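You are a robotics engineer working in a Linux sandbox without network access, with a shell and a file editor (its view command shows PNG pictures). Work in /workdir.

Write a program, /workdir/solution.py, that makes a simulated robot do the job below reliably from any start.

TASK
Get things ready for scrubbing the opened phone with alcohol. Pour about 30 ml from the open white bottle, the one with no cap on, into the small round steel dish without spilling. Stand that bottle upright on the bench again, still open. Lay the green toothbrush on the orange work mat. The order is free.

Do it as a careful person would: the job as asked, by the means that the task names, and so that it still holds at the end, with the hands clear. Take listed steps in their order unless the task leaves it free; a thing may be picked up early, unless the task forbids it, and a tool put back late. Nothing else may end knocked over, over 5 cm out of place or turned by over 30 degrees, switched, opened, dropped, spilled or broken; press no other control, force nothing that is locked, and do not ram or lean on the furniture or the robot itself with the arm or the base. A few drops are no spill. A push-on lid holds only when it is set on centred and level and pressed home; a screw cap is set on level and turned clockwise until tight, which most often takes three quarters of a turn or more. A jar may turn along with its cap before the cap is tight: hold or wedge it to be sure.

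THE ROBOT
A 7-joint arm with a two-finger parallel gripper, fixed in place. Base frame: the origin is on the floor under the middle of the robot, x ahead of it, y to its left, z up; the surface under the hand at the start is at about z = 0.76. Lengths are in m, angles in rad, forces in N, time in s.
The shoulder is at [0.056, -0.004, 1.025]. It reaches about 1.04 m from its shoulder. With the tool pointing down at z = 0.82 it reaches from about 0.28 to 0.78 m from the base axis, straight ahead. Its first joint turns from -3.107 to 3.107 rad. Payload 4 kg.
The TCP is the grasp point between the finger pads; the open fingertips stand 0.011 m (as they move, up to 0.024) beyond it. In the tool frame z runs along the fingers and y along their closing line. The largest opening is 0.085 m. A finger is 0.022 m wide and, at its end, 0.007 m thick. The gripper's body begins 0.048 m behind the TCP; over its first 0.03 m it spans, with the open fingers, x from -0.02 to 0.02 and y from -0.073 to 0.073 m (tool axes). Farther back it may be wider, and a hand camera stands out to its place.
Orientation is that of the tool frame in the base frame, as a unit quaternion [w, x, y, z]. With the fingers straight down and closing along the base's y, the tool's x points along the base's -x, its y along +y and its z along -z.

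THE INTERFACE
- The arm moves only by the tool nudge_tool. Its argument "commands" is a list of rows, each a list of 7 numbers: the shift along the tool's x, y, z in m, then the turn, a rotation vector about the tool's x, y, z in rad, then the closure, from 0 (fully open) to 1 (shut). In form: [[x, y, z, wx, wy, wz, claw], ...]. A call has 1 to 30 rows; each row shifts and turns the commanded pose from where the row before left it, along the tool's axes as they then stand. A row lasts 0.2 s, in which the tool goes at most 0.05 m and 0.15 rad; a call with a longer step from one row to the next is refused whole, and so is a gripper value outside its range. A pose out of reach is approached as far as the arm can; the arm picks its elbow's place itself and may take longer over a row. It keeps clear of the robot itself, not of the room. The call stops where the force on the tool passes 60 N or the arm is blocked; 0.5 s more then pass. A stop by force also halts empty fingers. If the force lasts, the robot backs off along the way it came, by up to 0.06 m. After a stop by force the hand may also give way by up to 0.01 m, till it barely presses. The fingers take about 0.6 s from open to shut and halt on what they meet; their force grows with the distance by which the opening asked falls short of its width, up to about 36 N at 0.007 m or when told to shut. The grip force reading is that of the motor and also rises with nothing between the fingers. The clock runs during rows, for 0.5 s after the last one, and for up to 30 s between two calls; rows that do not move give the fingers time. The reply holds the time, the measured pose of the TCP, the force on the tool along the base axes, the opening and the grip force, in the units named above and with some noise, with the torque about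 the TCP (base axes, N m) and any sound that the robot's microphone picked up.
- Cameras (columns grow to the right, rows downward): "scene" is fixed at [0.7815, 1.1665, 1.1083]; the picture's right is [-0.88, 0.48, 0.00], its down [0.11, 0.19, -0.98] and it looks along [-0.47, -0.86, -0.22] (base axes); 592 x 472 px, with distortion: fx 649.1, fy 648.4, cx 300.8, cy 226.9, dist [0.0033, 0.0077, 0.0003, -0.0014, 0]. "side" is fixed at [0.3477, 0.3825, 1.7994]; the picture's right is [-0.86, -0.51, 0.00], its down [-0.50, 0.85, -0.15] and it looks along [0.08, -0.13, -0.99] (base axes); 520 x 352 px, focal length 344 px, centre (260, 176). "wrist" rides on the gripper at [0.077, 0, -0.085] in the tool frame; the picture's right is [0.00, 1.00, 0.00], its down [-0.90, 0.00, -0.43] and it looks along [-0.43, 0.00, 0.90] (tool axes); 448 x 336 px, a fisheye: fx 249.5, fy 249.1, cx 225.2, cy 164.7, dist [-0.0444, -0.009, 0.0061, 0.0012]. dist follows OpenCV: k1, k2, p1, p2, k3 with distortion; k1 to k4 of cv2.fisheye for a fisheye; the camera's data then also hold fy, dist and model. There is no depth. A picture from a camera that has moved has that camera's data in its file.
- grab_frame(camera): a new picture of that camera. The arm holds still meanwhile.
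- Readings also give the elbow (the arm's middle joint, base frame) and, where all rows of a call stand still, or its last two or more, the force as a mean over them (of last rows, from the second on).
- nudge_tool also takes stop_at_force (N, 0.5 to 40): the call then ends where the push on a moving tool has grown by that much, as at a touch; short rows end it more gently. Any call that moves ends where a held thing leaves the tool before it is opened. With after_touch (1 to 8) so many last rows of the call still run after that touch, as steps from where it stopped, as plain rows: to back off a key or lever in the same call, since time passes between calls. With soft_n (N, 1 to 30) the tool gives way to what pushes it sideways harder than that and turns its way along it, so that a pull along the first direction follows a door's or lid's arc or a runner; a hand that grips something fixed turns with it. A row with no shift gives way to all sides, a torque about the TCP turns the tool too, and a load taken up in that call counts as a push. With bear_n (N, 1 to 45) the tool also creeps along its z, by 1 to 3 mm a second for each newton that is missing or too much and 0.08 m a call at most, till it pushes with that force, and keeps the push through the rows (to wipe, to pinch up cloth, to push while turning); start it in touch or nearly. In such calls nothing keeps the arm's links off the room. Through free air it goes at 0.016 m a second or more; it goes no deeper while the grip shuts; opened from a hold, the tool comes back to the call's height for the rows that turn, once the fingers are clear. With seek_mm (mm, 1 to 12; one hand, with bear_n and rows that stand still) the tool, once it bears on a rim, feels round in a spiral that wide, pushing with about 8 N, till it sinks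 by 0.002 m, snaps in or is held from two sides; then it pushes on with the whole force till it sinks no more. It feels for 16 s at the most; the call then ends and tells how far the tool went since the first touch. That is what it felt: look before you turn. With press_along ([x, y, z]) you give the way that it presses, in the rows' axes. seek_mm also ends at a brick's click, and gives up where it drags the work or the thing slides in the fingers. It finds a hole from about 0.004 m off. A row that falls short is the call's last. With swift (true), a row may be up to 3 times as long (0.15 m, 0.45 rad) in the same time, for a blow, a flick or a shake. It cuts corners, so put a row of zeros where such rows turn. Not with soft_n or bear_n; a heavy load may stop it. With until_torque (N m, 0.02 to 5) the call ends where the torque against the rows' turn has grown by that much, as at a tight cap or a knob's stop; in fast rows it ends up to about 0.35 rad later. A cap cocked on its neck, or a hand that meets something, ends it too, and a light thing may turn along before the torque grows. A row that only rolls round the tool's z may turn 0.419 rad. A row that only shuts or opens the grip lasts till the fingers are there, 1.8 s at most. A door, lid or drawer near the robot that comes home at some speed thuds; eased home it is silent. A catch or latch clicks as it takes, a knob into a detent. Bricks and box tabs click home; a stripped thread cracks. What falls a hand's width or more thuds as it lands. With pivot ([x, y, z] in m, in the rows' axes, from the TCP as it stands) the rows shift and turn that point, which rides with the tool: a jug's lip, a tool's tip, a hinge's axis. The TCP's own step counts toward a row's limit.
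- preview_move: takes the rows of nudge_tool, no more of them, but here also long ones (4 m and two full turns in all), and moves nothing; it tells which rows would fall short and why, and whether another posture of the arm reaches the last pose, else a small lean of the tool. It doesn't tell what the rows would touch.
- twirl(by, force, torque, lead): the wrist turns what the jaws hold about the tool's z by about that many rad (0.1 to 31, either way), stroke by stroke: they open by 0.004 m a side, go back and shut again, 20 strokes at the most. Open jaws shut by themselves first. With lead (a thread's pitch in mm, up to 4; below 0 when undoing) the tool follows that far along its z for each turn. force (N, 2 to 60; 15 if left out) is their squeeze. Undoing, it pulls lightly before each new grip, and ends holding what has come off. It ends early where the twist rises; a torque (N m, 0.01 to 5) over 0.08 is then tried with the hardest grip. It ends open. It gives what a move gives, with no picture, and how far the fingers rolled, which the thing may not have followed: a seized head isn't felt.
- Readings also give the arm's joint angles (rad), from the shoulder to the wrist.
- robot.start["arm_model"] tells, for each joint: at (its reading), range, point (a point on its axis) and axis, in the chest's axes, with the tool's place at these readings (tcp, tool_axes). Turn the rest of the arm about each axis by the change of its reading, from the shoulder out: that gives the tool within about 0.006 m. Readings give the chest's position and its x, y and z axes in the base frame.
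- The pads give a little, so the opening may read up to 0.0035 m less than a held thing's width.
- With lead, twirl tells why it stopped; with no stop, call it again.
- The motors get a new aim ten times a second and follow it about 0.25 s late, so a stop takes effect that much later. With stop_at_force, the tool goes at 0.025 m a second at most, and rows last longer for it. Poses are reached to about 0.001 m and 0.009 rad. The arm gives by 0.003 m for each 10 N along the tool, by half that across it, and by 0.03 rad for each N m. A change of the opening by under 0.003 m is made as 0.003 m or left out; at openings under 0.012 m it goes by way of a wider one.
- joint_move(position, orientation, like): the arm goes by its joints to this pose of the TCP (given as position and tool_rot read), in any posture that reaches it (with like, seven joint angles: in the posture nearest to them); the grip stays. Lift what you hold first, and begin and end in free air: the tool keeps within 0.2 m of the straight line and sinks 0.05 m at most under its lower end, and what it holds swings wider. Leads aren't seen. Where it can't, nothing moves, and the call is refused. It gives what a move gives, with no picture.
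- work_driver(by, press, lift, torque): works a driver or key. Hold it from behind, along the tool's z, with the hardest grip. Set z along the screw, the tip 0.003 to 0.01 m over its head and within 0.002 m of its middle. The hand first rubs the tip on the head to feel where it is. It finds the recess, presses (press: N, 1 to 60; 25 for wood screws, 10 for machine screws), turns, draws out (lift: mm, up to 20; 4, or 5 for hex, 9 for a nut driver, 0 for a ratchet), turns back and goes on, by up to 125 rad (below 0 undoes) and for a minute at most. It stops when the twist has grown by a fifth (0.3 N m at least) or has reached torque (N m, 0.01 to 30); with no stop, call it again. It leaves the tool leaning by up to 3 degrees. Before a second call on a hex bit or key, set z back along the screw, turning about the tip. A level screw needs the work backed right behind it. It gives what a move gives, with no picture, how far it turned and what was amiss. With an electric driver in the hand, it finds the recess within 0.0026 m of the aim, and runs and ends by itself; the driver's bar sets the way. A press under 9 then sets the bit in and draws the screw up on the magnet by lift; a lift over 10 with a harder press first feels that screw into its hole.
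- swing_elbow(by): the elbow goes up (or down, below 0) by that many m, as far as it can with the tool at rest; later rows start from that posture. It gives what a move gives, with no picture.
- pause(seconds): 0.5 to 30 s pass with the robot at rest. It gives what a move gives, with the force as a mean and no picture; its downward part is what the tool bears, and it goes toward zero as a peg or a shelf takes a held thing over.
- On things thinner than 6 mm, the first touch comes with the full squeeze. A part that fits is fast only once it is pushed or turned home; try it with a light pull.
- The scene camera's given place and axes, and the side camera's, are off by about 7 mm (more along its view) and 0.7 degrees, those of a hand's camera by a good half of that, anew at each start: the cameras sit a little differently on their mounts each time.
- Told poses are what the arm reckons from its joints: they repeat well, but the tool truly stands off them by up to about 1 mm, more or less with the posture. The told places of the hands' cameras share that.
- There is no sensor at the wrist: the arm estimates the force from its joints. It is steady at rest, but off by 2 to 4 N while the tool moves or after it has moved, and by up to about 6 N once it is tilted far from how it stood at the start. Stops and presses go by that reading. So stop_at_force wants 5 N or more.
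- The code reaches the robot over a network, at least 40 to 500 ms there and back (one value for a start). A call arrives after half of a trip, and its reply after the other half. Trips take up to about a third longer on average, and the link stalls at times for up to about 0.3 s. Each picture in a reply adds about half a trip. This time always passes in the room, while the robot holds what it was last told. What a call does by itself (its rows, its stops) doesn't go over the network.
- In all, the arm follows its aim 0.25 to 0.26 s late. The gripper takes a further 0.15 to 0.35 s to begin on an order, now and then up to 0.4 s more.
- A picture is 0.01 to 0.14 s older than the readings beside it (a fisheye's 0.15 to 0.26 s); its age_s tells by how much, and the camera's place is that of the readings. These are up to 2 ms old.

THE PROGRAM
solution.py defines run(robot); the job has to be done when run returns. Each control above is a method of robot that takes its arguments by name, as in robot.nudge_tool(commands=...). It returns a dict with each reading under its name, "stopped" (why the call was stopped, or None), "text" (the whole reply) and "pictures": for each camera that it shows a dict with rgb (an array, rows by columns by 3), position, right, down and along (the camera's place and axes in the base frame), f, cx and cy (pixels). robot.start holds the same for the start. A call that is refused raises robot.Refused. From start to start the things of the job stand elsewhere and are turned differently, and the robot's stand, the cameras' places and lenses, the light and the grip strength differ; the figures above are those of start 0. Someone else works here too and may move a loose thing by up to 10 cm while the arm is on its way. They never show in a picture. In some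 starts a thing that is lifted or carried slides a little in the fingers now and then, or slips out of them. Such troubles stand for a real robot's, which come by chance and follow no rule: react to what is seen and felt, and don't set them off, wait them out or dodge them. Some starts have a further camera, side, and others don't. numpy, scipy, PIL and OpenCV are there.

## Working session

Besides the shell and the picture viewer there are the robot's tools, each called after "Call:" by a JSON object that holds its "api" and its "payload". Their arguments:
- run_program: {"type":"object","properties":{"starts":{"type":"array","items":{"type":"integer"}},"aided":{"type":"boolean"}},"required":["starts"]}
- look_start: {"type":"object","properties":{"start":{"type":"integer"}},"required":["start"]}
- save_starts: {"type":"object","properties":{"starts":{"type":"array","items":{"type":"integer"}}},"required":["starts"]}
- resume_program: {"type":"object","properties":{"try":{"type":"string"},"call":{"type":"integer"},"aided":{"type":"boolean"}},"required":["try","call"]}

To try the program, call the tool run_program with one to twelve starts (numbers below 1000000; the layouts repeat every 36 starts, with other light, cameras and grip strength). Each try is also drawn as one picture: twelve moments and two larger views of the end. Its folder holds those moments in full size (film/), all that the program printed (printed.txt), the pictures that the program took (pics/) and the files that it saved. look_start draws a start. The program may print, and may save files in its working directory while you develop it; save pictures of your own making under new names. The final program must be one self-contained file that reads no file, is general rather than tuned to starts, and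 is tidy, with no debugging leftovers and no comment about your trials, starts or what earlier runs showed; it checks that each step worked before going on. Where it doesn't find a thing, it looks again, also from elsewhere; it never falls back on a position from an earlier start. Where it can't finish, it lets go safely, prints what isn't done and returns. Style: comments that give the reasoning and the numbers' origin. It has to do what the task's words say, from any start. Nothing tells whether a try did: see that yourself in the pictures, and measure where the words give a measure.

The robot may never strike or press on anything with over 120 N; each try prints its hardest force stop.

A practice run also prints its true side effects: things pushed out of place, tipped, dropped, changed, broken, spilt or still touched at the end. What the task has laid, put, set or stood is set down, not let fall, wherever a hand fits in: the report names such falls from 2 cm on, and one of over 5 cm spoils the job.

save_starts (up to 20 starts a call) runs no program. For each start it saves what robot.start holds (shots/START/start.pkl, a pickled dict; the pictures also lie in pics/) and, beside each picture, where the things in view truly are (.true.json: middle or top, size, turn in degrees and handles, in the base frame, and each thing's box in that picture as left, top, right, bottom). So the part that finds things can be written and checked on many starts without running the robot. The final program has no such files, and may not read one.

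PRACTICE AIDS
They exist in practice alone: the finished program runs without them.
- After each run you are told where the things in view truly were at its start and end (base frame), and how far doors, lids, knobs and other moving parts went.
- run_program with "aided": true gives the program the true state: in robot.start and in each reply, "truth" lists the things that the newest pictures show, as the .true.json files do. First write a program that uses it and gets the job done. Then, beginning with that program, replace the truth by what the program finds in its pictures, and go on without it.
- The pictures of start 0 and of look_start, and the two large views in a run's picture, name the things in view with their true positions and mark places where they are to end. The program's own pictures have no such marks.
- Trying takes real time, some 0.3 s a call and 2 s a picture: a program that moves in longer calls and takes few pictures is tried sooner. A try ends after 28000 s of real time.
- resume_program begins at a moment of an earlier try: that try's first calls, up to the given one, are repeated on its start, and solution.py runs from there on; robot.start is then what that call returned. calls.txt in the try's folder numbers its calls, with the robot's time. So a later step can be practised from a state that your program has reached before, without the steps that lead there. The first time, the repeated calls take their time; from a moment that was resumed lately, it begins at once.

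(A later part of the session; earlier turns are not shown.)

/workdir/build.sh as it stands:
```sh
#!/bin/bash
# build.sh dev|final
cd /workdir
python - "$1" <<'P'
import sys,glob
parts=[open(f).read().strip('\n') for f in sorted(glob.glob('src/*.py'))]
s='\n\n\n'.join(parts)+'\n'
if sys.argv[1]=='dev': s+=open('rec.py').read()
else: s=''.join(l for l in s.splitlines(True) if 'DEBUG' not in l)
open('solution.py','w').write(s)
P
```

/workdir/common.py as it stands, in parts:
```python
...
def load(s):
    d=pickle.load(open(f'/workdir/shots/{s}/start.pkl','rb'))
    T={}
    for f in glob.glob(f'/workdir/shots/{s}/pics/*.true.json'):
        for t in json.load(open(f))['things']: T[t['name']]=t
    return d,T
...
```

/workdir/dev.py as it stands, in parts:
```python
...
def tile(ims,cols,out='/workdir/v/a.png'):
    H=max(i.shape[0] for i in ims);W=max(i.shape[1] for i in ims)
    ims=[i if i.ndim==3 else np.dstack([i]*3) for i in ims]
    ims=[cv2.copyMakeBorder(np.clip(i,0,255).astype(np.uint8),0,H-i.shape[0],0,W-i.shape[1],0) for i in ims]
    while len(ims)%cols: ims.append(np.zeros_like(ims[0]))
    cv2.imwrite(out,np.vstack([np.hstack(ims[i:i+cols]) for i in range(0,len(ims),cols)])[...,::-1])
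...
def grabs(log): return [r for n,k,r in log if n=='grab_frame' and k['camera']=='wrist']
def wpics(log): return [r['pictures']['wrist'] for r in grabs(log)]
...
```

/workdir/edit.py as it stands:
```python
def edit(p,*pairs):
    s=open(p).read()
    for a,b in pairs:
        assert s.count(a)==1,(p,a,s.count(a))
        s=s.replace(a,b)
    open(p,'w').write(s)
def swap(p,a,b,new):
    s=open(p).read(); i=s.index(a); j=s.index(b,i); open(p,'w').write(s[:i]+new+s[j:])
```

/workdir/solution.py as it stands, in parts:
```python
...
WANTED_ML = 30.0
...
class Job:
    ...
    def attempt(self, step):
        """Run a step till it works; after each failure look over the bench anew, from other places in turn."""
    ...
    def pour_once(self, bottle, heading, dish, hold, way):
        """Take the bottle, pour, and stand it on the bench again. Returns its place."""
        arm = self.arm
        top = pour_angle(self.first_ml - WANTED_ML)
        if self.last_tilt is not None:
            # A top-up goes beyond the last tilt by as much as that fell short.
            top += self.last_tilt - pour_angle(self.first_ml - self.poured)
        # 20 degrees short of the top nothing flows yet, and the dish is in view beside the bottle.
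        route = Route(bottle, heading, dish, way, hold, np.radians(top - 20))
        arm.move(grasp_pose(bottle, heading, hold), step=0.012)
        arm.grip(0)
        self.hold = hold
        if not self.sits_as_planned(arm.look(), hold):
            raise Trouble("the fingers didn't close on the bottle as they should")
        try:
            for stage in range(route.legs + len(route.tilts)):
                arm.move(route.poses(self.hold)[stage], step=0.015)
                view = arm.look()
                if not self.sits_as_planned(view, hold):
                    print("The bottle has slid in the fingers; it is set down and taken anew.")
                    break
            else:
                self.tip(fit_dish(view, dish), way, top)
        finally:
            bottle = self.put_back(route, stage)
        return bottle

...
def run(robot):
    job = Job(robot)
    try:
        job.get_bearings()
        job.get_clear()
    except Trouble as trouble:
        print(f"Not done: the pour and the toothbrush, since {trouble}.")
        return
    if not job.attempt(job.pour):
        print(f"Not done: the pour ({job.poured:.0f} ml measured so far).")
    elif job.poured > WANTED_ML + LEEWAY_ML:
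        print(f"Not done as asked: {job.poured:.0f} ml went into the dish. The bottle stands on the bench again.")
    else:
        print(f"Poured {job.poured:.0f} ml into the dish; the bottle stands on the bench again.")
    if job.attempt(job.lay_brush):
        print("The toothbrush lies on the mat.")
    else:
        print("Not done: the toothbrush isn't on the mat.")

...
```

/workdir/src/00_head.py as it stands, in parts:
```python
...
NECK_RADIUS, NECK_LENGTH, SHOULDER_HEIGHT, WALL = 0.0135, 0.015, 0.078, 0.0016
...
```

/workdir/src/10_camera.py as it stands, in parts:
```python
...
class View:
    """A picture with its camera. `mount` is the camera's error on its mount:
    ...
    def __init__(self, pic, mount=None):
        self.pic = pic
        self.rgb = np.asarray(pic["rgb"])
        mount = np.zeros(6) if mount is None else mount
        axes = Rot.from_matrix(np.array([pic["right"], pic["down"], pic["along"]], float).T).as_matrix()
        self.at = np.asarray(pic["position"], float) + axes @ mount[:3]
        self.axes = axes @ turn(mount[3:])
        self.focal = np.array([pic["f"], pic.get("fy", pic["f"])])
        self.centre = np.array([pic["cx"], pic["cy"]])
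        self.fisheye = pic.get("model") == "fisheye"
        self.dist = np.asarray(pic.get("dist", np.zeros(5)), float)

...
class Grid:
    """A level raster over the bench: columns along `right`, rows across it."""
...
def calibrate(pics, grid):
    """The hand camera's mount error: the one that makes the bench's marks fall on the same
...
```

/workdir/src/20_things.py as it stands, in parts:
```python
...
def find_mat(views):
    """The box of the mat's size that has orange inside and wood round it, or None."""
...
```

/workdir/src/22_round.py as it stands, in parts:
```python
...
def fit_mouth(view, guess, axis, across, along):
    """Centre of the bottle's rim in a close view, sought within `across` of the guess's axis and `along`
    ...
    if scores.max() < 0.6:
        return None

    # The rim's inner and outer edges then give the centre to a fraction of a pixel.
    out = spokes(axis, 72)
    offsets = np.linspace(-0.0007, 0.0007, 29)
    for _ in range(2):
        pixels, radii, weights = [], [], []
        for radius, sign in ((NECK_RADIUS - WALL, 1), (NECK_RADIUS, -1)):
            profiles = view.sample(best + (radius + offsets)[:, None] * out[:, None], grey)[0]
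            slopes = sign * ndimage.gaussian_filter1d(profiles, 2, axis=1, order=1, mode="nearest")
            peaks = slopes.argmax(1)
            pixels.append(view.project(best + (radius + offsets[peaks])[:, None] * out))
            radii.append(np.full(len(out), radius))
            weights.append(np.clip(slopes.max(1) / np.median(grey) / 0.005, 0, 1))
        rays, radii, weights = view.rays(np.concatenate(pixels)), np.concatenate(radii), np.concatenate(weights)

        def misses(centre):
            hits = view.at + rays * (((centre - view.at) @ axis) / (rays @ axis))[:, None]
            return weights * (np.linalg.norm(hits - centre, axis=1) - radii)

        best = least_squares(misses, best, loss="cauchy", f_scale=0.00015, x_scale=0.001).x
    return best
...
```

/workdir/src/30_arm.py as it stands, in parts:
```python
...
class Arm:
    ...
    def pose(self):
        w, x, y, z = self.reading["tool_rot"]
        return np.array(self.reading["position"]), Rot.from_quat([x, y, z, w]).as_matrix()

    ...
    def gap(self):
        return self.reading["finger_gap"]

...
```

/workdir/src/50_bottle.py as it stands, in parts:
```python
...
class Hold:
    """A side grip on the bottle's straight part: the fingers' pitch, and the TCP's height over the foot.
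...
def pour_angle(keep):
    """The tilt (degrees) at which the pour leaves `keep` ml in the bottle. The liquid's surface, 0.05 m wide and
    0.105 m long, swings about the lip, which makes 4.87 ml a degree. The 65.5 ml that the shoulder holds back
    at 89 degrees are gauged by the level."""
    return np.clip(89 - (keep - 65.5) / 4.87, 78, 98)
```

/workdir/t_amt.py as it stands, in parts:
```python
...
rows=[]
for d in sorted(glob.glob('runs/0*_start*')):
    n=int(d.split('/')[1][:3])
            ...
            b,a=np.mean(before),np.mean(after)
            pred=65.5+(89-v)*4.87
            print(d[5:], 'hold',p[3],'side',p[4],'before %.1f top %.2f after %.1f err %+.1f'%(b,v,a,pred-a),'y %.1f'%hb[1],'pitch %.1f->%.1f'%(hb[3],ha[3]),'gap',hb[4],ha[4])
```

```bash
cd /workdir && python t_amt.py 26
```

```text
026_start57 hold 20.0 side 1.0 before 90.5 top 90.03 after 61.9 err -1.4 y 1.9 pitch 20.0->22.1 gap 0.0512 0.0512
026_start59 hold 30.0 side -1.0 before 86.4 top 90.86 after 56.0 err +0.4 y -1.0 pitch 30.4->30.1 gap 0.0533 0.0533
027_start2000 hold 30.0 side -1.0 before 97.6 top 88.57 after 64.7 err +2.9 y 0.3 pitch 29.6->27.0 gap 0.0516 0.0512
027_start2001 hold 20.0 side 1.0 before 100.1 top 88.05 after 68.2 err +1.9 y 2.1 pitch 19.7->19.6 gap 0.0513 0.0513
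027_start2002 hold 30.0 side -1.0 before 108.7 top 86.28 after 80.9 err -2.1 y 0.4 pitch 30.2->30.1 gap 0.0536 0.0536
027_start2003 hold 30.0 side -1.0 before 101.6 top 87.74 after 72.3 err -0.6 y -1.2 pitch 30.5->30.5 gap 0.0528 0.0528
027_start2004 hold 30.0 side -1.0 before 86.7 top 90.81 after 57.3 err -0.6 y -0.3 pitch 30.0->29.9 gap 0.0528 0.0528
027_start2005 hold 30.0 side -1.0 before 102.7 top 87.53 after 72.8 err -0.1 y -0.8 pitch 31.2->31.2 gap 0.0512 0.0512
027_start2006 hold 30.0 side 1.0 before 109.2 top 86.18 after 79.9 err -0.6 y -0.6 pitch 29.9->30.2 gap 0.0517 0.0511
027_start2007 hold 30.0 side -1.0 before 99.9 top 88.10 after 71.2 err -1.4 y -0.8 pitch 29.9->30.1 gap 0.0529 0.0529
028_start2008 hold 30.0 side -1.0 before 101.1 top 87.84 after 71.5 err -0.4 y -0.8 pitch 33.3->33.7 gap 0.0512 0.0512
028_start2009 hold 30.0 side -1.0 before 109.5 top 86.13 after 82.9 err -3.4 y 0.2 pitch 29.9->29.8 gap 0.0536 0.0536
028_start2010 hold 30.0 side -1.0 before 107.2 top 86.59 after 79.6 err -2.4 y 1.0 pitch 30.0->30.3 gap 0.0536 0.0536
028_start2011 hold 30.0 side -1.0 before 98.4 top 88.41 after 72.0 err -3.7 y -1.2 pitch 29.8->29.8 gap 0.0525 0.0525
028_start2012 hold 20.0 side 1.0 before 90.0 top 90.13 after 57.6 err +2.4 y 1.2 pitch 20.3->20.2 gap 0.0512 0.0512
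028_start2013 hold 30.0 side -1.0 before 85.7 top 91.02 after 56.3 err -0.6 y 1.0 pitch 30.0->30.1 gap 0.0536 0.0536
028_start2014 hold 30.0 side -1.0 before 90.0 top 90.13 after 59.6 err +0.4 y -1.6 pitch 30.2->29.8 gap 0.0528 0.0528
028_start2015 hold 30.0 side -1.0 before 92.0 top 89.72 after 62.1 err -0.1 y -0.6 pitch 29.8->30.2 gap 0.0537 0.0537
028_start2016 hold 30.0 side -1.0 before 88.7 top 90.39 after 57.6 err +1.2 y -0.5 pitch 29.7->29.9 gap 0.0527 0.0527
028_start2017 hold 30.0 side -1.0 before 102.7 top 87.53 after 72.3 err +0.4 y -0.6 pitch 30.2->29.9 gap 0.0528 0.0528
028_start2018 hold 30.0 side -1.0 before 82.1 top 91.74 after 53.5 err -1.4 y 1.3 pitch 30.3->30.2 gap 0.0524 0.0524
028_start2019 hold 30.0 side -1.0 before 94.0 top 89.30 after 69.5 err -5.4 y 0.3 pitch 28.0->30.9 gap 0.0525 0.0525
028_start2019 hold 30.0 side -1.0 before 69.5 top 90.41 after 58.6 err +0.0 y 0.1 pitch 28.2->30.2 gap 0.0512 0.0512
```

View /workdir/runs/028_start2011/film.png

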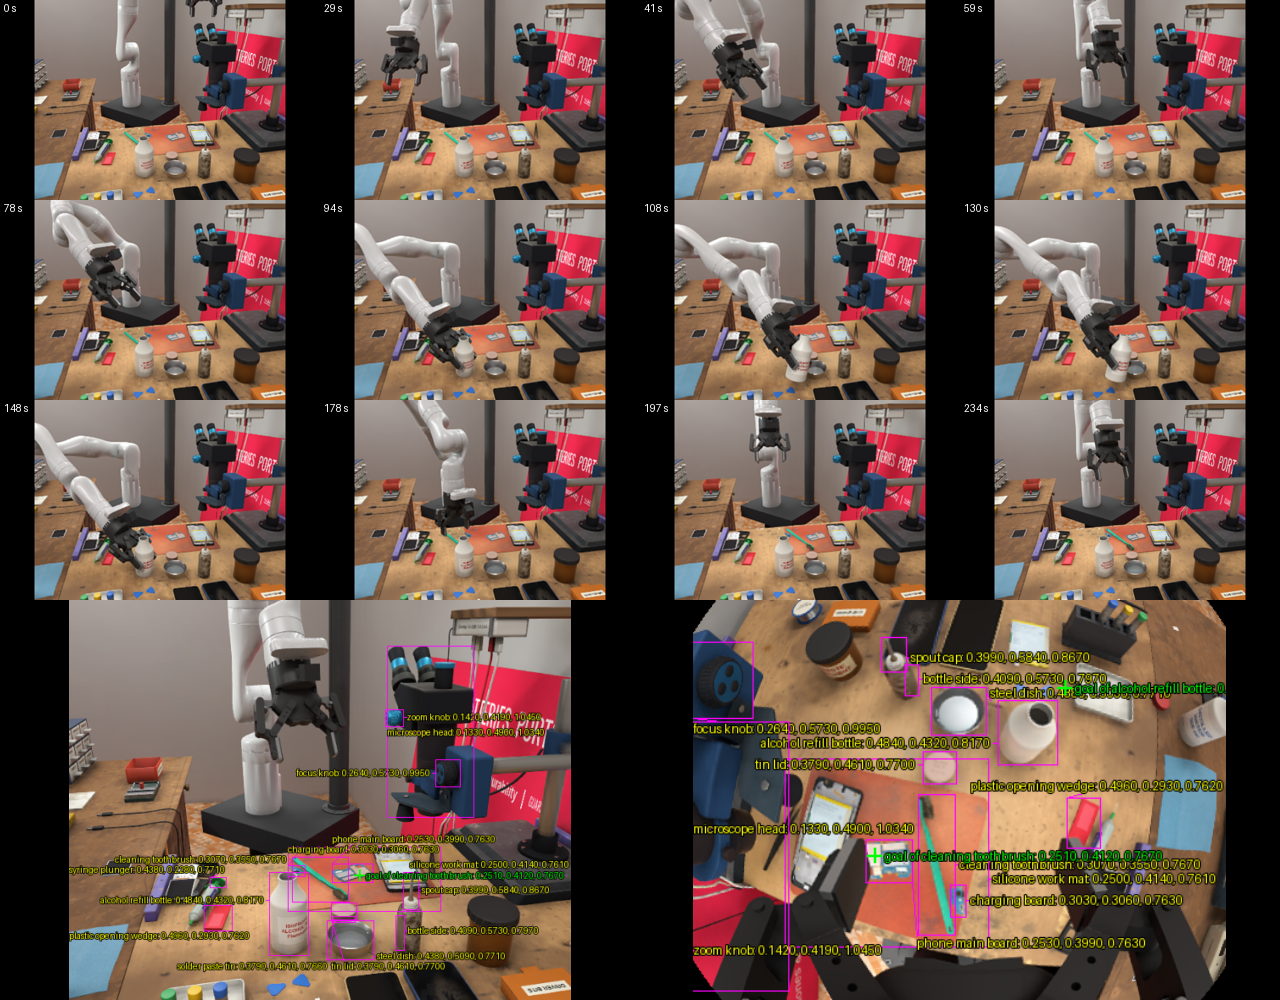

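```bash
cd /workdir && cat dev.py | head -60; ls runs/028_start2019/pics | head -80 | tr '\n' ' '; grep -n "" runs/028_start2019/calls.txt | sed -n '55,85p' | cut -c1-110
```

```text
import glob,pickle,json,time,sys
for f in sorted(glob.glob('/workdir/src/*.py')): exec(compile(open(f).read(),f,'exec'))
np.set_printoptions(precision=4,suppress=True,linewidth=170)
def runlog(name):
    return pickle.load(open(glob.glob(f'/workdir/runs/{name}')[0]+'/log.pkl','rb'))
def truths(r): return {t['name']:t for t in r['truth']}
def bframe(T):
    a=np.radians(T['repair bench']['yaw']); o=np.array([*T['repair bench']['top'][:2],0])
    return o,np.array([np.cos(a),np.sin(a),0]),np.array([-np.sin(a),np.cos(a),0])
def tile(ims,cols,out='/workdir/v/a.png'):
    H=max(i.shape[0] for i in ims);W=max(i.shape[1] for i in ims)
    ims=[i if i.ndim==3 else np.dstack([i]*3) for i in ims]
    ims=[cv2.copyMakeBorder(np.clip(i,0,255).astype(np.uint8),0,H-i.shape[0],0,W-i.shape[1],0) for i in ims]
    while len(ims)%cols: ims.append(np.zeros_like(ims[0]))
    cv2.imwrite(out,np.vstack([np.hstack(ims[i:i+cols]) for i in range(0,len(ims),cols)])[...,::-1])
S6=[1,2,3,6,8,13,15,17,22,26,28,38]
S9=[0,4,6,7,9,14,16,21,25,38]
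def grabs(log): return [r for n,k,r in log if n=='grab_frame' and k['camera']=='wrist']
def wpics(log): return [r['pictures']['wrist'] for r in grabs(log)]
def alltruth(log):
    T={}
    for n,k,r in log:
        if isinstance(r,dict):
            for t in r.get('truth',[]): T.setdefault(t['name'],t)
    return T
def truemat(T):
    m=T['silicone work mat']; a=np.radians(m['yaw']); return Mat(np.array(m['centre']),np.array([np.cos(a),np.sin(a),0]))
def plot(curves,title='',size=(500,260),xt=10):
    im=np.full((size[1],size[0],3),255,np.uint8)
    X=np.concatenate([np.asarray(c[0],float) for c in curves]); Y=np.concatenate([np.ma.filled(np.ma.asarray(c[1],float),np.nan) for c in curves])
    x0,x1,y0,y1=np.nanmin(X),np.nanmax(X),np.nanmin(Y),np.nanmax(Y)
    fx=lambda x:(x-x0)/(x1-x0)*(size[0]-20)+10; fy=lambda y:size[1]-20-(y-y0)/(y1-y0+1e-9)*(size[1]-40)
    for t in np.arange(np.ceil(x0/xt)*xt,x1,xt):
        cv2.line(im,(int(fx(t)),0),(int(fx(t)),size[1]),(220,220,220)); cv2.putText(im,'%g'%t,(int(fx(t)),size[1]-4),0,.4,(0,0,0))
    for c,col in zip(curves,itertools.cycle([(200,0,0),(0,150,0),(0,0,220),(200,120,0),(150,0,150),(0,150,150)])):
        y=np.ma.filled(np.ma.asarray(c[1],float),np.nan); ok=np.isfinite(y)
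        if ok.any(): cv2.polylines(im,[np.c_[fx(np.asarray(c[0])[ok]),fy(y[ok])].astype(np.int32)],False,col,1,cv2.LINE_AA)
    cv2.putText(im,f'{title} [{y0:.3g},{y1:.3g}]',(10,14),0,.5,(0,0,0)); return im

def DEBUG(*a): print('#',*a)
def mount_of(log):
    P=wpics(log); mat=truemat(alltruth(log))
    return calibrate([P[i] for i in (0,1,4,7)],Grid(mat.place(.18,.13,0),(.62,.56),.00125,mat.right))[0]
000_scene.json 000_scene.png 000_side.json 000_side.png 000_wrist.json 000_wrist.png 004_wrist.json 004_wrist.png 008_wrist.json 008_wrist.png 011_wrist.json 011_wrist.png 015_wrist.json 015_wrist.png 019_wrist.json 019_wrist.png 022_wrist.json 022_wrist.png 026_wrist.json 026_wrist.png 030_wrist.json 030_wrist.png 033_wrist.json 033_wrist.png 037_wrist.json 037_wrist.png 043_wrist.json 043_wrist.png 047_wrist.json 047_wrist.png 050_wrist.json 050_wrist.png 054_wrist.json 054_wrist.png 059_wrist.json 059_wrist.png 062_wrist.json 062_wrist.png 066_wrist.json 066_wrist.png 069_wrist.json 069_wrist.png 073_wrist.json 073_wrist.png 077_wrist.json 077_wrist.png 080_wrist.json 080_wrist.png 084_wrist.json 084_wrist.png 088_wrist.json 088_wrist.png 091_wrist.json 091_wrist.png 096_wrist.json 096_wrist.png 100_wrist.json 100_wrist.png 103_wrist.json 103_wrist.png 107_wrist.json 107_wrist.png 110_wrist.json 110_wrist.png 114_wrist.json 114_wrist.png 117_wrist.json 117_wrist.png 120_wrist.json 120_wrist.png 124_wrist.json 124_wrist.png 128_wrist.json 128_wrist.png 132_wrist.json 132_wrist.png 136_wrist.json 136_wrist.png 139_wrist.json 139_wrist.png 55:55 92.7 s pause
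56:56 93.0 s grab_frame
57:57 94.7 s nudge_tool
58:58 96.0 s pause
59:59 96.4 s grab_frame
60:60 98.2 s nudge_tool
61:61 99.5 s pause
62:62 99.9 s grab_frame
63:63 101.6 s nudge_tool
64:64 102.9 s pause
65:65 103.2 s grab_frame
66:66 105.9 s nudge_tool
67:67 107.3 s pause
68:68 107.6 s grab_frame
69:69 110.3 s nudge_tool
70:70 111.7 s pause
71:71 112.0 s grab_frame
72:72 114.7 s nudge_tool
73:73 116.0 s pause
74:74 116.3 s grab_frame
75:75 122.2 s nudge_tool
76:76 124.8 s nudge_tool
77:77 126.2 s pause
78:78 126.5 s grab_frame
79:79 129.4 s nudge_tool
80:80 130.7 s pause
81:81 131.0 s grab_frame
82:82 133.9 s nudge_tool
83:83 135.3 s pause
84:84 135.6 s grab_frame
85:85 137.5 s nudge_tool
```

```bash
cd /workdir && python - <<'EOF'
from dev import *
ims=[]
for n in ('084','088','091','096'):
    im=cv2.imread(f'runs/028_start2019/pics/{n}_wrist.png')[...,::-1]
    ims.append(cv2.resize(im[40:260,110:340],None,fx=1.6,fy=1.6,interpolation=cv2.INTER_CUBIC))
tile(ims,4)
EOF
```

```text
(no output)
```

View /workdir/v/a.png

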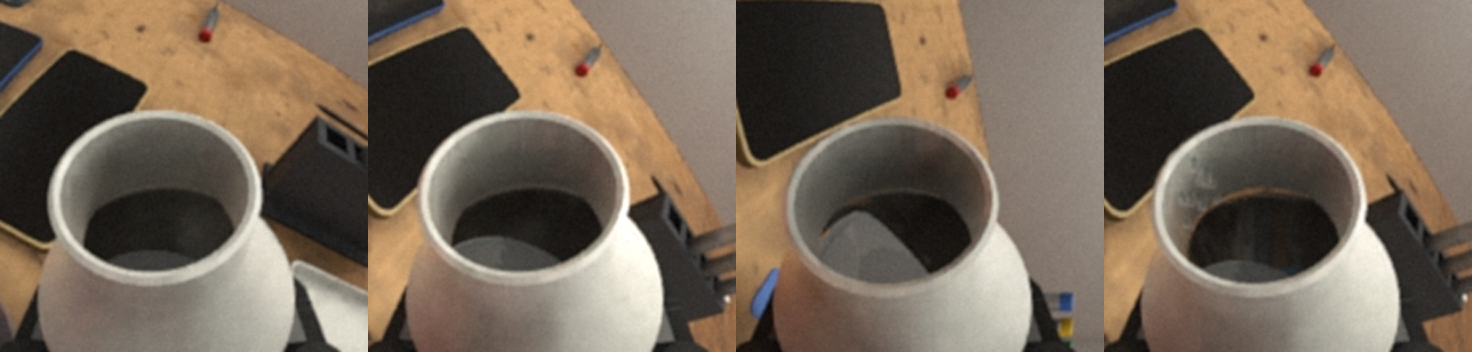

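```bash
cd /workdir && cat t_held.py; cat rec.py; cat edit.py
```

```text
import sys,re
for name in sys.argv[1:]:
    print('==',name); cur=[]
    for l in open(f'runs/{name}/debug.txt'):
        if l.startswith('plan'):
            m=re.match(r'plan (\S+) \[(.*?)\]',l); cur.append('\n<%s: %s>'%(m.group(1),','.join(x.rstrip('.') for x in m.group(2).split())))
        if l.startswith('held'):
            m=re.match(r'held (\w+) \[(.*)\] (\S+) (\S+)',l); v=[float(x) for x in m.group(2).split()]
            cur.append('%.0f/%.0f/%.0f°(%.1f)'%(v[0],v[2],float(m.group(3)),float(m.group(4))*1e3) if m.group(1)=='True' else 'unseen(%.1f)'%(float(m.group(4))*1e3))
        if l.startswith('top'): cur.append('POUR')
        if l.startswith('DROP'): cur.append('DROP')
        if l.startswith('cycle'): cur.append('\n '+l.strip())
        if l.startswith('down'):
            m=re.match(r'down (\w+) \[(.*?)\]',l); cur.append('down:%s%.0f'%(m.group(1)[0],float(m.group(2).split()[2])))
    print(' '.join(cur))

import pickle as _pk, time as _tm
class _Rec:
    def __init__(s,r): s._r=r; s.start=r.start; s.Refused=r.Refused; s.log=[('start',{},r.start)]
    def __getattr__(s,n):
        def call(**k):
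            try: r=getattr(s._r,n)(**k)
            except s._r.Refused as e:
                s.log.append((n,k,str(e))); raise
            s.log.append((n,k,r)); return r
        return call
_run=run
def run(robot):
    r=_Rec(robot)
    try: _run(r)
    finally: _pk.dump(r.log,open('log.pkl','wb'))
def DEBUG(*a):
    np.set_printoptions(precision=3,suppress=True,linewidth=200); open('debug.txt','a').write(' '.join(str(round(float(x),4) if isinstance(x,float) else x) for x in a)+'\n')
def edit(p,*pairs):
    s=open(p).read()
    for a,b in pairs:
        assert s.count(a)==1,(p,a,s.count(a))
        s=s.replace(a,b)
    open(p,'w').write(s)
def swap(p,a,b,new):
    s=open(p).read(); i=s.index(a); j=s.index(b,i); open(p,'w').write(s[:i]+new+s[j:])
```

```bash
cd /workdir && cat > t_rim.py <<'EOF'
from dev import *
import re,os,inspect
def DEBUG(*a): pass
def collect():
    data={}
    for d in sorted(glob.glob('runs/02[789]_start*')+glob.glob('runs/03*_start*')):
        log=pickle.load(open(d+'/log.pkl','rb'))
        P=wpics(log)
        L=[l for l in open(d+'/debug.txt') if l.startswith('held')]
        G=[r for r in grabs(log) if abs(r['finger_gap']-0.054)<0.006]
        if len(G)!=len(L): print('mismatch',d,len(G),len(L)); continue
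        v=[View(P[i]) for i in (0,1,4,7)]
        mat=find_mat(v)
        mount=calibrate([P[i] for i in (0,1,4,7)],Grid(mat.place(.18,.13,0),(.62,.56),.00125,mat.right))[0]
        seq=[]
        for r,l in zip(G,L):
            m=re.match(r'held (\w+) \[(.*)\] (\S+) (\S+)',l)
            w,x,y,z=r['tool_rot']
            seq.append((r['pictures']['wrist'],(np.array(r['position']),Rot.from_quat([x,y,z,w]).as_matrix()),np.array([float(x) for x in m.group(2).split()])/1000,np.radians(float(m.group(3)))))
        data[d[5:]]=(mount,seq)
    pickle.dump(data,open('rim.pkl','wb'))
if sys.argv[1]=='c': collect(); sys.exit()
data=pickle.load(open('rim.pkl','rb'))
src=open('src/22_round.py').read()
V={'base':[],
   'abs':[("            peaks = slopes.argmax(1)","            slopes = np.abs(slopes)\n            peaks = slopes.argmax(1)")],
   'absout':[("            peaks = slopes.argmax(1)","            slopes = np.abs(slopes) if sign<0 else slopes\n            peaks = slopes.argmax(1)")],
   'inner':[("((NECK_RADIUS - WALL, 1), (NECK_RADIUS, -1))","((NECK_RADIUS - WALL, 1),)")],
   'w':[("/ 0.005, 0, 1))","/ 0.02, 0, 1))")],
   }
for name in sys.argv[1:]:
    s=src
    for a,b in V[name]: assert a in s; s=s.replace(a,b)
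    exec(s,globals())
    devs=[];worst=[]
    for run,(mount,seq) in data.items():
        out=[]
        for pic,(place,axes),mouth,pitch in seq:
            h=Hold(pitch,mouth=mouth); view=View(pic,mount)
            f=fit_mouth(view,place+axes@h.mouth,axes@h.up,0.002,0.004,axes[:,1])
            tilt=np.degrees(np.arccos(np.clip((axes@h.up)[2],-1,1)))
            out.append([*(1000*axes.T@(f[0]-place)),np.degrees(pitch+f[1]),tilt])
        out=np.array(out)
        for i in range(1,len(out)):
            if np.linalg.norm(seq[i][2]-seq[i-1][2])<0.0033:
                devs.append([*(out[i,:4]-out[i-1,:4]),out[i,4]])
                if out[i,4]>60: worst.append((round(abs(devs[-1][3]),1),run[-4:]))
    devs=np.array(devs); hi=devs[:,4]>60
    print(name,'low rms',np.sqrt((devs[~hi,:4]**2).mean(0)),'hi mean',devs[hi,:4].mean(0),'rms',np.sqrt((devs[hi,:4]**2).mean(0)),[(float(a),b) for a,b in sorted(worst)[-4:]])
EOF
time python t_rim.py c && time python t_rim.py base abs absout inner w
```

```text
Traceback (most recent call last):
  File "/workdir/t_rim.py", line 22, in <module>
    if sys.argv[1]=='c': collect(); sys.exit()
                         ~~~~~~~^^
  File "/workdir/t_rim.py", line 10, in collect
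    G=[r for r in grabs(log) if abs(r['finger_gap']-0.054)<0.006]
                                    ~^^^^^^^^^^^^^^
KeyError: 'finger_gap'

real	0m0.562s
user	0m0.428s
sys	0m0.059s
```

```bash
cd /workdir && python - <<'EOF'
from edit import *
edit('t_rim.py',("G=[r for r in grabs(log) if abs(r['finger_gap']-0.054)<0.006]","G=[{**log[i-1][2],'pictures':r['pictures']} for i,(n,k,r) in enumerate(log) if n=='grab_frame' and abs(log[i-1][2]['finger_gap']-0.054)<0.006]"))
EOF
time python t_rim.py c && time python t_rim.py base abs absout inner w
```

```text
base low rms [0.244  0.265  0.2952 0.2428] hi mean [ 0.2493 -0.0249 -0.2403 -0.2073] rms [0.3484 0.3254 0.5919 0.6054] [(0.4, '2015'), (0.4, '2019'), (0.5, '2000'), (2.5, '2019')]
abs low rms [0.2383 0.2613 0.286  0.2064] hi mean [ 0.1952 -0.0658 -0.132  -0.0432] rms [0.3442 0.296  0.3424 0.1879] [(0.2, '2019'), (0.4, '2014'), (0.4, '2015'), (0.4, '2016')]
absout low rms [0.2382 0.2613 0.286  0.2067] hi mean [ 0.1952 -0.0658 -0.132  -0.0432] rms [0.3442 0.296  0.3424 0.1879] [(0.2, '2019'), (0.4, '2014'), (0.4, '2015'), (0.4, '2016')]
inner low rms [0.3149 0.2664 0.5285 0.6659] hi mean [ 0.5172  0.1159 -0.8952 -0.8755] rms [0.7006 0.419  1.393  1.6529] [(2.3, '2018'), (2.5, '2005'), (2.8, '2007'), (2.9, '2017')]
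w low rms [0.2441 0.2638 0.2914 0.2426] hi mean [ 0.2368 -0.0274 -0.2165 -0.1432] rms [0.338  0.3247 0.5713 0.5522] [(0.3, '2017'), (0.4, '2000'), (0.4, '2015'), (2.3, '2019')]
real	0m27.860s
user	0m24.655s
sys	0m2.167s

real	0m52.998s
user	0m48.678s
sys	0m1.665s
```

```bash
cd /workdir && python - <<'EOF'
from edit import *
edit('src/22_round.py',
("""        for radius, sign in ((NECK_RADIUS - WALL, 1), (NECK_RADIUS, -1)):
""","""        for radius in (NECK_RADIUS - WALL, NECK_RADIUS):
"""),
("""            slopes = sign * ndimage.gaussian_filter1d(profiles, 2, axis=1, order=1, mode="nearest")
""","""            # An edge counts either way round: tilted away from the light, the rim is darker than the bench.
            slopes = np.abs(ndimage.gaussian_filter1d(profiles, 2, axis=1, order=1, mode="nearest"))
"""))
import glob,re,numpy as np
rims=[];rows=[]
for d in sorted(glob.glob('runs/0*_start*')):
    n=int(d.split('/')[1][:3])
    if n<16: continue
    try: L=open(d+'/debug.txt').read().splitlines()
    except: continue
    rims+=[(float(l.split()[1]),d[5:]) for l in L if l.startswith('rim') and n>=26]
    seq=[]
    for l in L:
        w=l.split()
        if w[0]=='level' and w[2]!='None': seq.append(('l',float(w[2])))
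        elif w[0]=='top': seq.append(('t',float(w[1])))
    first=True
    for i,(k,v) in enumerate(seq):
        if k=='t':
            b=[x for kk,x in seq[:i] if kk=='l'][-2:]; a=[x for kk,x in seq[i:] if kk=='l'][:2]
            if a: rows.append((np.mean(b),v,np.mean(a),first,d[5:]))
            first=False
print(sorted(rims)[:12])
R=np.array([r[:3] for r in rows if r[3]]); print(len(R))
err=65.5+(89-R[:,1])*4.87-R[:,2]
for lo,hi in ((80,86.8),(86.8,88),(88,89),(89,90),(90,91),(91,99)):
    m=(R[:,1]>=lo)&(R[:,1]<hi); print(lo,hi,m.sum(),np.round(np.sort(err[m]),1))
print([r for r in rows if not r[3]])
for deg in (1,2):
    p=np.polyfit(R[:,1]-89,R[:,2],deg); print(p,np.std(np.polyval(p,R[:,1]-89)-R[:,2]))
EOF
```

```text
[(0.98839533, '026_start57'), (1.0234698, '026_start57'), (1.0402312, '026_start57'), (1.0446724, '026_start57'), (1.0498545, '026_start57'), (1.0624089, '027_start2000'), (1.0685743, '028_start2008'), (1.0999646, '028_start2016'), (1.1017346, '028_start2011'), (1.1111028, '026_start59'), (1.127671, '027_start2006'), (1.1403584, '026_start1004')]
47
80 86.8 5 [-3.4 -2.4 -2.1 -2.1 -0.6]
86.8 88 9 [-1.9 -1.6 -1.4 -0.6 -0.4 -0.1 -0.1  0.4  0.4]
88 89 7 [-3.7 -1.4 -0.1  0.7  1.9  1.9  2.9]
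89 90 8 [-5.4 -2.4 -2.4 -1.1 -0.1 -0.1  0.4  0.6]
90 91 12 [-2.4 -1.6 -1.4 -0.6 -0.4  0.4  0.4  1.2  1.2  1.4  1.4  2.4]
91 99 6 [-2.1 -1.9 -1.4 -0.9 -0.6  1.7]
[(np.float64(69.46955), 90.4127, np.float64(58.5754), False, '028_start2019')]
[-5.06010321 66.10519892] 1.644312062395693
[ 0.14119324 -5.06812188 65.71545951] 1.6030665777473736
```

```bash
cd /workdir && python - <<'EOF'
from edit import *
swap('src/50_bottle.py','    0.105 m long, swings about the lip','78, 98)','''    0.105 m long, swings about the lip, which makes 5 ml a degree. The 66 ml that the shoulder holds back
    at 89 degrees are gauged by the level."""
    return np.clip(89 - (keep - 66) / 5, ''')
EOF
tail -7 src/50_bottle.py; ./build.sh dev; python - <<'EOF'
from edit import *
edit('solution.py',("top = pour_angle(self.first_ml - WANTED_ML)","top = pour_angle(self.first_ml - (21.5 if self.last_tilt is None else 30))"),
("top += self.last_tilt - pour_angle(self.first_ml - self.poured)","pass"),
("    if job.attempt(job.lay_brush):","    if True:"))
EOF
```

```text
def pour_angle(keep):
    """The tilt (degrees) at which the pour leaves `keep` ml in the bottle. The liquid's surface, 0.05 m wide and
    0.105 m long, swings about the lip, which makes 5 ml a degree. The 66 ml that the shoulder holds back
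    at 89 degrees are gauged by the level."""
    return np.clip(89 - (keep - 66) / 5, 78, 98)
```

Call:
{"api": "run_program", "payload": {"starts": [2009,2013,2016,2017]}}

```text
start 2009: the program ran to its end; ended at 200 s after 152 calls; force stops 0; side effects: none; picture: runs/029_start2009/film.png
truly, at the start (base frame, m): alcohol refill bottle middle [0.619, 0.503, 0.817], turned 165.0 degrees; steel dish middle [0.544, 0.615, 0.771], turned -45.0 degrees; repair bench top [0.701, 0.572, 0.76], turned -45.0 degrees; cleaning toothbrush middle [0.48, 0.407, 0.766], turned -109.0 degrees; silicone work mat middle [0.356, 0.52, 0.761], turned -47.0 degrees; cotton scrap middle [0.429, 0.287, 0.761]; button phone housing middle [0.547, 0.282, 0.763], turned -62.0 degrees; zoom knob middle [0.248, 0.525, 1.045], turned to 0.0 degrees (shut 0.0, open 270.0); syringe plunger middle [0.544, 0.334, 0.771], slid to 0.0 (shut 0.0, open 0.019); foam gasket middle [0.532, 0.319, 0.76], turned -64.0 degrees; button phone board middle [0.566, 0.273, 0.768], turned -51.0 degrees; charging board middle [0.409, 0.412, 0.763], turned -117.0 degrees; small display middle [0.596, 0.112, 0.761], turned -44.0 degrees; flux syringe middle [0.61, 0.367, 0.77], turned 27.0 degrees; plastic opening wedge middle [0.602, 0.399, 0.762], turned -57.0 degrees; microscope head middle [0.239, 0.596, 1.034], slid to -0.0003 (shut -0.02, open 0.02)
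truly, at the end (base frame, m): alcohol refill bottle middle [0.62, 0.503, 0.817], turned 165.0 degrees; steel dish middle [0.544, 0.615, 0.771], turned -45.0 degrees; repair bench top [0.701, 0.572, 0.76], turned -45.0 degrees; cleaning toothbrush middle [0.48, 0.407, 0.766], turned -109.0 degrees; silicone work mat middle [0.356, 0.52, 0.761], turned -47.0 degrees; plastic opening wedge middle [0.602, 0.399, 0.762], turned -57.0 degrees; flux syringe middle [0.61, 0.367, 0.77], turned 27.0 degrees; syringe plunger middle [0.544, 0.334, 0.771], slid to 0.0 (shut 0.0, open 0.019); foam gasket middle [0.532, 0.319, 0.76], turned -64.0 degrees; opening pick middle [0.67, 0.581, 0.761], turned 65.0 degrees; tin lid middle [0.485, 0.567, 0.77], turned -45.0 degrees; opening pick middle [0.642, 0.602, 0.761], turned -5.0 degrees; button phone board middle [0.566, 0.273, 0.768], turned -51.0 degrees; solder paste tin middle [0.485, 0.567, 0.766], turned -45.0 degrees; parts tray middle [0.753, 0.534, 0.767], turned -45.0 degrees; button phone housing middle [0.547, 0.282, 0.763], turned -62.0 degrees
truly, parts that move: zoom knob turns from 0 (shut) to 270 (open) degrees: 0 at the start, 0 to 0 on the way, 0 at the end; syringe plunger slides from 0 (shut) to 19 (open) mm: 0 at the start, 0 to 0 on the way, 0 at the end; microscope head slides from -20 (shut) to 20 (open) mm: -0.3 at the start, -0.3 to -0.3 on the way, -0.3 at the end; heating plate dial turns from 0 (shut) to 180 (open) degrees: 0 at the start, 0 to 0 on the way, 0 at the end; focus knob turns from -180 (shut) to 180 (open) degrees: -2.5 at the start, -2.5 to -2.5 on the way, -2.5 at the end; bottle side slides from 0 (shut) to 5 (open) mm: -0 at the start, -0 to -0 on the way, -0 at the end
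Poured 33 ml into the dish; the bottle stands on the bench again.
The toothbrush lies on the mat.

start 2013: the program ran to its end; ended at 154 s after 107 calls; force stops 0; side effects: none; picture: runs/029_start2013/film.png
truly, at the start (base frame, m): alcohol refill bottle middle [0.627, 0.373, 0.817], turned 120.0 degrees; steel dish middle [0.469, 0.502, 0.771], turned 137.0 degrees; repair bench top [0.594, 0.537, 0.76], turned -45.0 degrees; cleaning toothbrush middle [0.383, 0.391, 0.766], turned -111.0 degrees; silicone work mat middle [0.25, 0.484, 0.761], turned -47.0 degrees; zoom knob middle [0.142, 0.49, 1.045], turned to 0.0 degrees (shut 0.0, open 270.0); microscope head middle [0.133, 0.561, 1.034], slid to -0.0003 (shut -0.02, open 0.02); cream usb plug middle [0.013, 0.596, 1.176], turned -45.0 degrees; focus knob middle [0.264, 0.644, 0.995], turned to -2.5 degrees (shut -180.0, open 180.0); white usb plug middle [-0.02, 0.577, 1.176], turned -45.0 degrees; ring light lead middle [0.068, 0.647, 0.916]; microscope boom middle [0.173, 0.703, 0.987], turned to -0.0 degrees (shut 0.0, open 40.0); short white charging lead middle [-0.028, 0.57, 0.88]; red charging lead middle [0.022, 0.58, 0.838]; long white charging lead middle [0.03, 0.583, 0.832]; phone main board middle [0.253, 0.47, 0.763], turned -28.0 degrees
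truly, at the end (base frame, m): alcohol refill bottle middle [0.627, 0.373, 0.817], turned 119.0 degrees; steel dish middle [0.469, 0.502, 0.771], turned 137.0 degrees; repair bench top [0.594, 0.537, 0.76], turned -45.0 degrees; cleaning toothbrush middle [0.383, 0.391, 0.766], turned -111.0 degrees; silicone work mat middle [0.25, 0.484, 0.761], turned -47.0 degrees; bottle cap middle [0.781, 0.364, 0.892], turned -105.0 degrees; flux syringe middle [0.504, 0.332, 0.77], turned 27.0 degrees; plastic opening wedge middle [0.496, 0.364, 0.762], turned -57.0 degrees; syringe plunger middle [0.438, 0.298, 0.771], slid to 0.0 (shut 0.0, open 0.019); button phone board middle [0.46, 0.238, 0.768], turned -51.0 degrees; parts tray middle [0.647, 0.499, 0.767], turned -45.0 degrees; distilled water bottle middle [0.781, 0.364, 0.827], turned -105.0 degrees; screen cloth middle [0.697, 0.263, 0.761], its own corners [[0.589, 0.259, 0.761], [0.698, 0.159, 0.761], [0.8, 0.265, 0.761], [0.692, 0.365, 0.761]], 100% lying open; foam gasket middle [0.426, 0.284, 0.76], turned -64.0 degrees; button phone housing middle [0.441, 0.247, 0.763], turned -62.0 degrees; three-wing screwdriver middle [0.724, 0.552, 0.822], turned -45.0 degrees
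truly, parts that move: zoom knob turns from 0 (shut) to 270 (open) degrees: 0 at the start, 0 to 0 on the way, 0 at the end; microscope head slides from -20 (shut) to 20 (open) mm: -0.3 at the start, -0.3 to -0.3 on the way, -0.3 at the end; focus knob turns from -180 (shut) to 180 (open) degrees: -2.5 at the start, -2.5 to -2.5 on the way, -2.5 at the end; microscope boom turns from 0 (shut) to 40 (open) degrees: -0 at the start, -0 to -0 on the way, -0 at the end; syringe plunger slides from 0 (shut) to 19 (open) mm: 0 at the start, 0 to 0 on the way, 0 at the end; heating plate dial turns from 0 (shut) to 180 (open) degrees: 0 at the start, 0 to 0 on the way, 0 at the end; heating plate button slides from 0 (shut) to 2 (open) mm: -0 at the start, -0 to -0 on the way, -0 at the end
Poured 26 ml into the dish; the bottle stands on the bench again.
The toothbrush lies on the mat.

start 2016: the program ran to its end; ended at 260 s after 191 calls; force stops 0; side effects: none; picture: runs/029_start2016/film.png
truly, at the start (base frame, m): alcohol refill bottle middle [0.597, 0.478, 0.817], turned 101.0 degrees; steel dish middle [0.516, 0.574, 0.771], turned 35.0 degrees; repair bench top [0.63, 0.572, 0.76], turned -45.0 degrees; cleaning toothbrush middle [0.409, 0.407, 0.766], turned -109.0 degrees; silicone work mat middle [0.285, 0.52, 0.761], turned -47.0 degrees; zoom knob middle [0.178, 0.525, 1.045], turned to 0.0 degrees (shut 0.0, open 270.0); microscope head middle [0.168, 0.596, 1.034], slid to -0.0003 (shut -0.02, open 0.02); charging board middle [0.339, 0.412, 0.763], turned -117.0 degrees; syringe plunger middle [0.474, 0.333, 0.771], slid to 0.0 (shut 0.0, open 0.019); button phone housing middle [0.476, 0.282, 0.763], turned -62.0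 degrees; button phone board middle [0.495, 0.273, 0.768], turned -51.0 degrees; focus knob middle [0.3, 0.679, 0.995], turned to -2.5 degrees (shut -180.0, open 180.0); flux syringe middle [0.54, 0.367, 0.77], turned 27.0 degrees; phone main board middle [0.289, 0.505, 0.763], turned -28.0 degrees; plastic opening wedge middle [0.531, 0.399, 0.762], turned -57.0 degrees; tin lid middle [0.414, 0.566, 0.77], turned -45.0 degrees
truly, at the end (base frame, m): alcohol refill bottle middle [0.56, 0.489, 0.817], turned 84.0 degrees; steel dish middle [0.516, 0.574, 0.771], turned 35.0 degrees; repair bench top [0.63, 0.572, 0.76], turned -45.0 degrees; cleaning toothbrush middle [0.409, 0.407, 0.766], turned -109.0 degrees; silicone work mat middle [0.285, 0.52, 0.761], turned -47.0 degrees; plastic opening wedge middle [0.531, 0.399, 0.762], turned -57.0 degrees; flux syringe middle [0.54, 0.367, 0.77], turned 27.0 degrees; tin lid middle [0.414, 0.566, 0.77], turned -45.0 degrees; solder paste tin middle [0.414, 0.566, 0.766], turned -45.0 degrees; syringe plunger middle [0.474, 0.333, 0.771], slid to 0.0 (shut 0.0, open 0.019); spout cap middle [0.435, 0.689, 0.867], turned -45.0 degrees; opening pick middle [0.571, 0.602, 0.761], turned -5.0 degrees; opening pick middle [0.599, 0.581, 0.761], turned 65.0 degrees; charging board middle [0.339, 0.412, 0.763], turned -117.0 degrees; bottle side middle [0.445, 0.679, 0.797], slid to -0.0 (shut 0.0, open 0.005); button phone board middle [0.495, 0.273, 0.768], turned -51.0 degrees
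truly, parts that move: zoom knob turns from 0 (shut) to 270 (open) degrees: 0 at the start, 0 to 0 on the way, 0 at the end; microscope head slides from -20 (shut) to 20 (open) mm: -0.3 at the start, -0.3 to -0.3 on the way, -0.3 at the end; syringe plunger slides from 0 (shut) to 19 (open) mm: 0 at the start, 0 to 0 on the way, 0 at the end; focus knob turns from -180 (shut) to 180 (open) degrees: -2.5 at the start, -2.5 to -2.5 on the way, -2.5 at the end; heating plate dial turns from 0 (shut) to 180 (open) degrees: 0 at the start, 0 to 0 on the way, 0 at the end; heating plate button slides from 0 (shut) to 2 (open) mm: -0 at the start, -0 to -0 on the way, -0 at the end; bottle side slides from 0 (shut) to 5 (open) mm: -0 at the start, -0 to -0 on the way, -0 at the end
The bottle has slid in the fingers; it is set down and taken anew.
Looking again: the bottle has slipped out of the grip.
Poured 35 ml into the dish; the bottle stands on the bench again.
The toothbrush lies on the mat.

start 2017: the program ran to its end; ended at 311 s after 242 calls; force stops 0; side effects: none; picture: runs/029_start2017/film.png
truly, at the start (base frame, m): alcohol refill bottle middle [0.554, 0.44, 0.817], turned 163.0 degrees; steel dish middle [0.487, 0.541, 0.771], turned -19.0 degrees; repair bench top [0.63, 0.502, 0.76], turned -45.0 degrees; cleaning toothbrush middle [0.409, 0.336, 0.766], turned -109.0 degrees; silicone work mat middle [0.285, 0.449, 0.761], turned -47.0 degrees; zoom knob middle [0.177, 0.455, 1.045], turned to 0.0 degrees (shut 0.0, open 270.0); microscope head middle [0.168, 0.525, 1.034], slid to -0.0003 (shut -0.02, open 0.02); charging board middle [0.338, 0.341, 0.763], turned -117.0 degrees; syringe plunger middle [0.473, 0.263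, 0.771], slid to 0.0 (shut 0.0, open 0.019); foam gasket middle [0.461, 0.249, 0.76], turned -64.0 degrees; button phone housing middle [0.476, 0.211, 0.763], turned -62.0 degrees; focus knob middle [0.299, 0.608, 0.995], turned to -2.5 degrees (shut -180.0, open 180.0); flux syringe middle [0.54, 0.296, 0.77], turned 27.0 degrees; button phone board middle [0.495, 0.203, 0.768], turned -51.0 degrees; phone main board middle [0.288, 0.435, 0.763], turned -28.0 degrees; plastic opening wedge middle [0.531, 0.328, 0.762], turned -57.0 degrees
truly, at the end (base frame, m): alcohol refill bottle middle [0.556, 0.441, 0.817], turned 177.0 degrees; steel dish middle [0.487, 0.541, 0.771], turned -19.0 degrees; repair bench top [0.63, 0.502, 0.76], turned -45.0 degrees; cleaning toothbrush middle [0.409, 0.336, 0.766], turned -109.0 degrees; silicone work mat middle [0.285, 0.449, 0.761], turned -47.0 degrees; plastic opening wedge middle [0.531, 0.328, 0.762], turned -57.0 degrees; flux syringe middle [0.54, 0.296, 0.77], turned 27.0 degrees; tin lid middle [0.414, 0.496, 0.77], turned -45.0 degrees; spout cap middle [0.435, 0.619, 0.867], turned -45.0 degrees; syringe plunger middle [0.473, 0.263, 0.771], slid to 0.0 (shut 0.0, open 0.019); opening pick middle [0.571, 0.531, 0.761], turned -5.0 degrees; opening pick middle [0.599, 0.51, 0.761], turned 65.0 degrees; foam gasket middle [0.461, 0.249, 0.76], turned -64.0 degrees; bottle side middle [0.445, 0.609, 0.797], slid to -0.0 (shut 0.0, open 0.005); charging board middle [0.338, 0.341, 0.763], turned -117.0 degrees; parts tray middle [0.682, 0.463, 0.767], turned -45.0 degrees
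truly, parts that move: zoom knob turns from 0 (shut) to 270 (open) degrees: 0 at the start, 0 to 0 on the way, 0 at the end; microscope head slides from -20 (shut) to 20 (open) mm: -0.3 at the start, -0.3 to -0.3 on the way, -0.3 at the end; syringe plunger slides from 0 (shut) to 19 (open) mm: 0 at the start, 0 to 0 on the way, 0 at the end; focus knob turns from -180 (shut) to 180 (open) degrees: -2.5 at the start, -2.5 to -2.5 on the way, -2.5 at the end; heating plate dial turns from 0 (shut) to 180 (open) degrees: 0 at the start, 0 to 0 on the way, 0 at the end; heating plate button slides from 0 (shut) to 2 (open) mm: -0 at the start, -0 to -0 on the way, -0 at the end; bottle side slides from 0 (shut) to 5 (open) mm: -0 at the start, -0 to -0 on the way, -0 at the end
The bottle has slid in the fingers; it is set down and taken anew.
The bottle has slid in the fingers; it is set down and taken anew.
The bottle has slid in the fingers; it is set down and taken anew.
Looking again: the dish still hasn't got enough.
Poured 34 ml into the dish; the bottle stands on the bench again.
The toothbrush lies on the mat.
```

```bash
cd /workdir && sed -i 's/65.5+(89-v)\*4.87/66+(89-v)*5/' t_amt.py && python t_amt.py 29; python t_held.py 029_start2016 029_start2017 029_start2013
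```

```text
029_start2009 hold 30.0 side -1.0 before 109.5 top 84.60 after 86.4 err +1.6 y -0.9 pitch 30.0->30.0 gap 0.0536 0.0536
029_start2009 hold 30.0 side -1.0 before 86.4 top 86.30 after 76.6 err +2.9 y -0.9 pitch 30.2->30.3 gap 0.0536 0.0536
029_start2013 hold 30.0 side -1.0 before 84.7 top 89.57 after 59.1 err +4.1 y 0.5 pitch 30.2->30.0 gap 0.0517 0.0517
029_start2016 hold 30.0 side -1.0 before 88.0 top 88.91 after 66.7 err -0.2 y -1.6 pitch 30.1->30.5 gap 0.0531 0.0531
029_start2016 hold 30.0 side -1.0 before 66.7 top 90.61 after 53.0 err +5.0 y -1.6 pitch 30.6->30.6 gap 0.0525 0.0525
029_start2017 hold 30.0 side -1.0 before 102.2 top 86.07 after 78.8 err +1.8 y -1.0 pitch 29.8->29.8 gap 0.0532 0.0532
029_start2017 hold 30.0 side -1.0 before 78.8 top 87.77 after 67.7 err +4.5 y -0.6 pitch 33.5->33.4 gap 0.0512 0.0512
== 029_start2016

<0.021: -25,-15,30> 58/-33/31°(53.1) 58/-33/30°(53.1) 58/-33/30°(53.1) 33/-22/31°(52.7) unseen(26.0) 
<0.021: -25,-15,30> 57/-33/30°(53.1) 58/-33/30°(53.1) 58/-33/30°(53.1) 58/-33/30°(53.1) 58/-33/30°(53.1) 58/-34/30°(53.1) POUR 57/-33/30°(53.1) 57/-34/30°(52.5) 57/-34/30°(52.5) 57/-34/30°(52.5) down:T-1 57/-34/30°(52.5) 57/-33/30°(52.5) 57/-33/30°(52.5) 57/-33/31°(52.5) 57/-33/30°(52.5) 58/-33/30°(52.5) 58/-33/31°(52.5) POUR 57/-33/31°(52.5) 57/-33/30°(52.5) 57/-33/31°(52.5) 57/-33/30°(52.5) down:F-1 57/-33/30°(52.5)
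== 029_start2017

<0.0213: -10,0,30> 58/-33/30°(53.6) 35/-18/30°(53.6) down:F-0 35/-18/30°(53.6) 58/-34/30°(53.6) 34/-21/30°(53.2) down:F-0 34/-22/30°(53.2) 58/-33/30°(53.2) 57/-33/30°(53.2) 58/-33/30°(53.2) 58/-33/30°(53.2) 57/-33/30°(53.2) 58/-33/30°(53.2) 58/-33/30°(53.2) POUR 57/-33/30°(53.2) 57/-33/30°(53.2) 58/-33/30°(53.2) 57/-33/30°(52.8) 57/-34/30°(52.8) down:F-0 58/-33/30°(52.8) 58/-33/30°(52.8) 57/-33/30°(52.8) 57/-33/30°(52.8) 40/-11/28°(51.6) 40/-11/28°(51.6) 40/-11/28°(51.6) down:T-0 40/-11/28°(51.6) 58/-33/30°(51.2) 58/-33/30°(51.2) 58/-33/30°(51.2) 58/-32/30°(51.2) 52/-36/33°(51.2) 52/-36/33°(51.2) 52/-36/34°(51.2) POUR 52/-36/33°(51.2) 52/-36/33°(51.2) 52/-36/33°(51.2) 52/-36/33°(51.2) 52/-36/33°(51.2) down:T-0 52/-36/33°(51.2) 
<0.0213: -10,0,30>
== 029_start2013

<0.0215: -35,-20,30> 58/-35/30°(51.7) 59/-34/30°(51.7) 58/-35/30°(51.7) 58/-34/30°(51.7) 58/-34/30°(51.7) 58/-34/30°(51.7) 58/-34/30°(51.7) 59/-34/30°(51.7) 59/-34/30°(51.7) POUR 59/-35/30°(51.7) 58/-35/30°(51.7) 58/-35/30°(51.7) 58/-34/30°(51.7) 58/-34/30°(51.7) 58/-34/30°(51.7) 58/-34/30°(51.7) down:T1 58/-34/30°(51.7)
```

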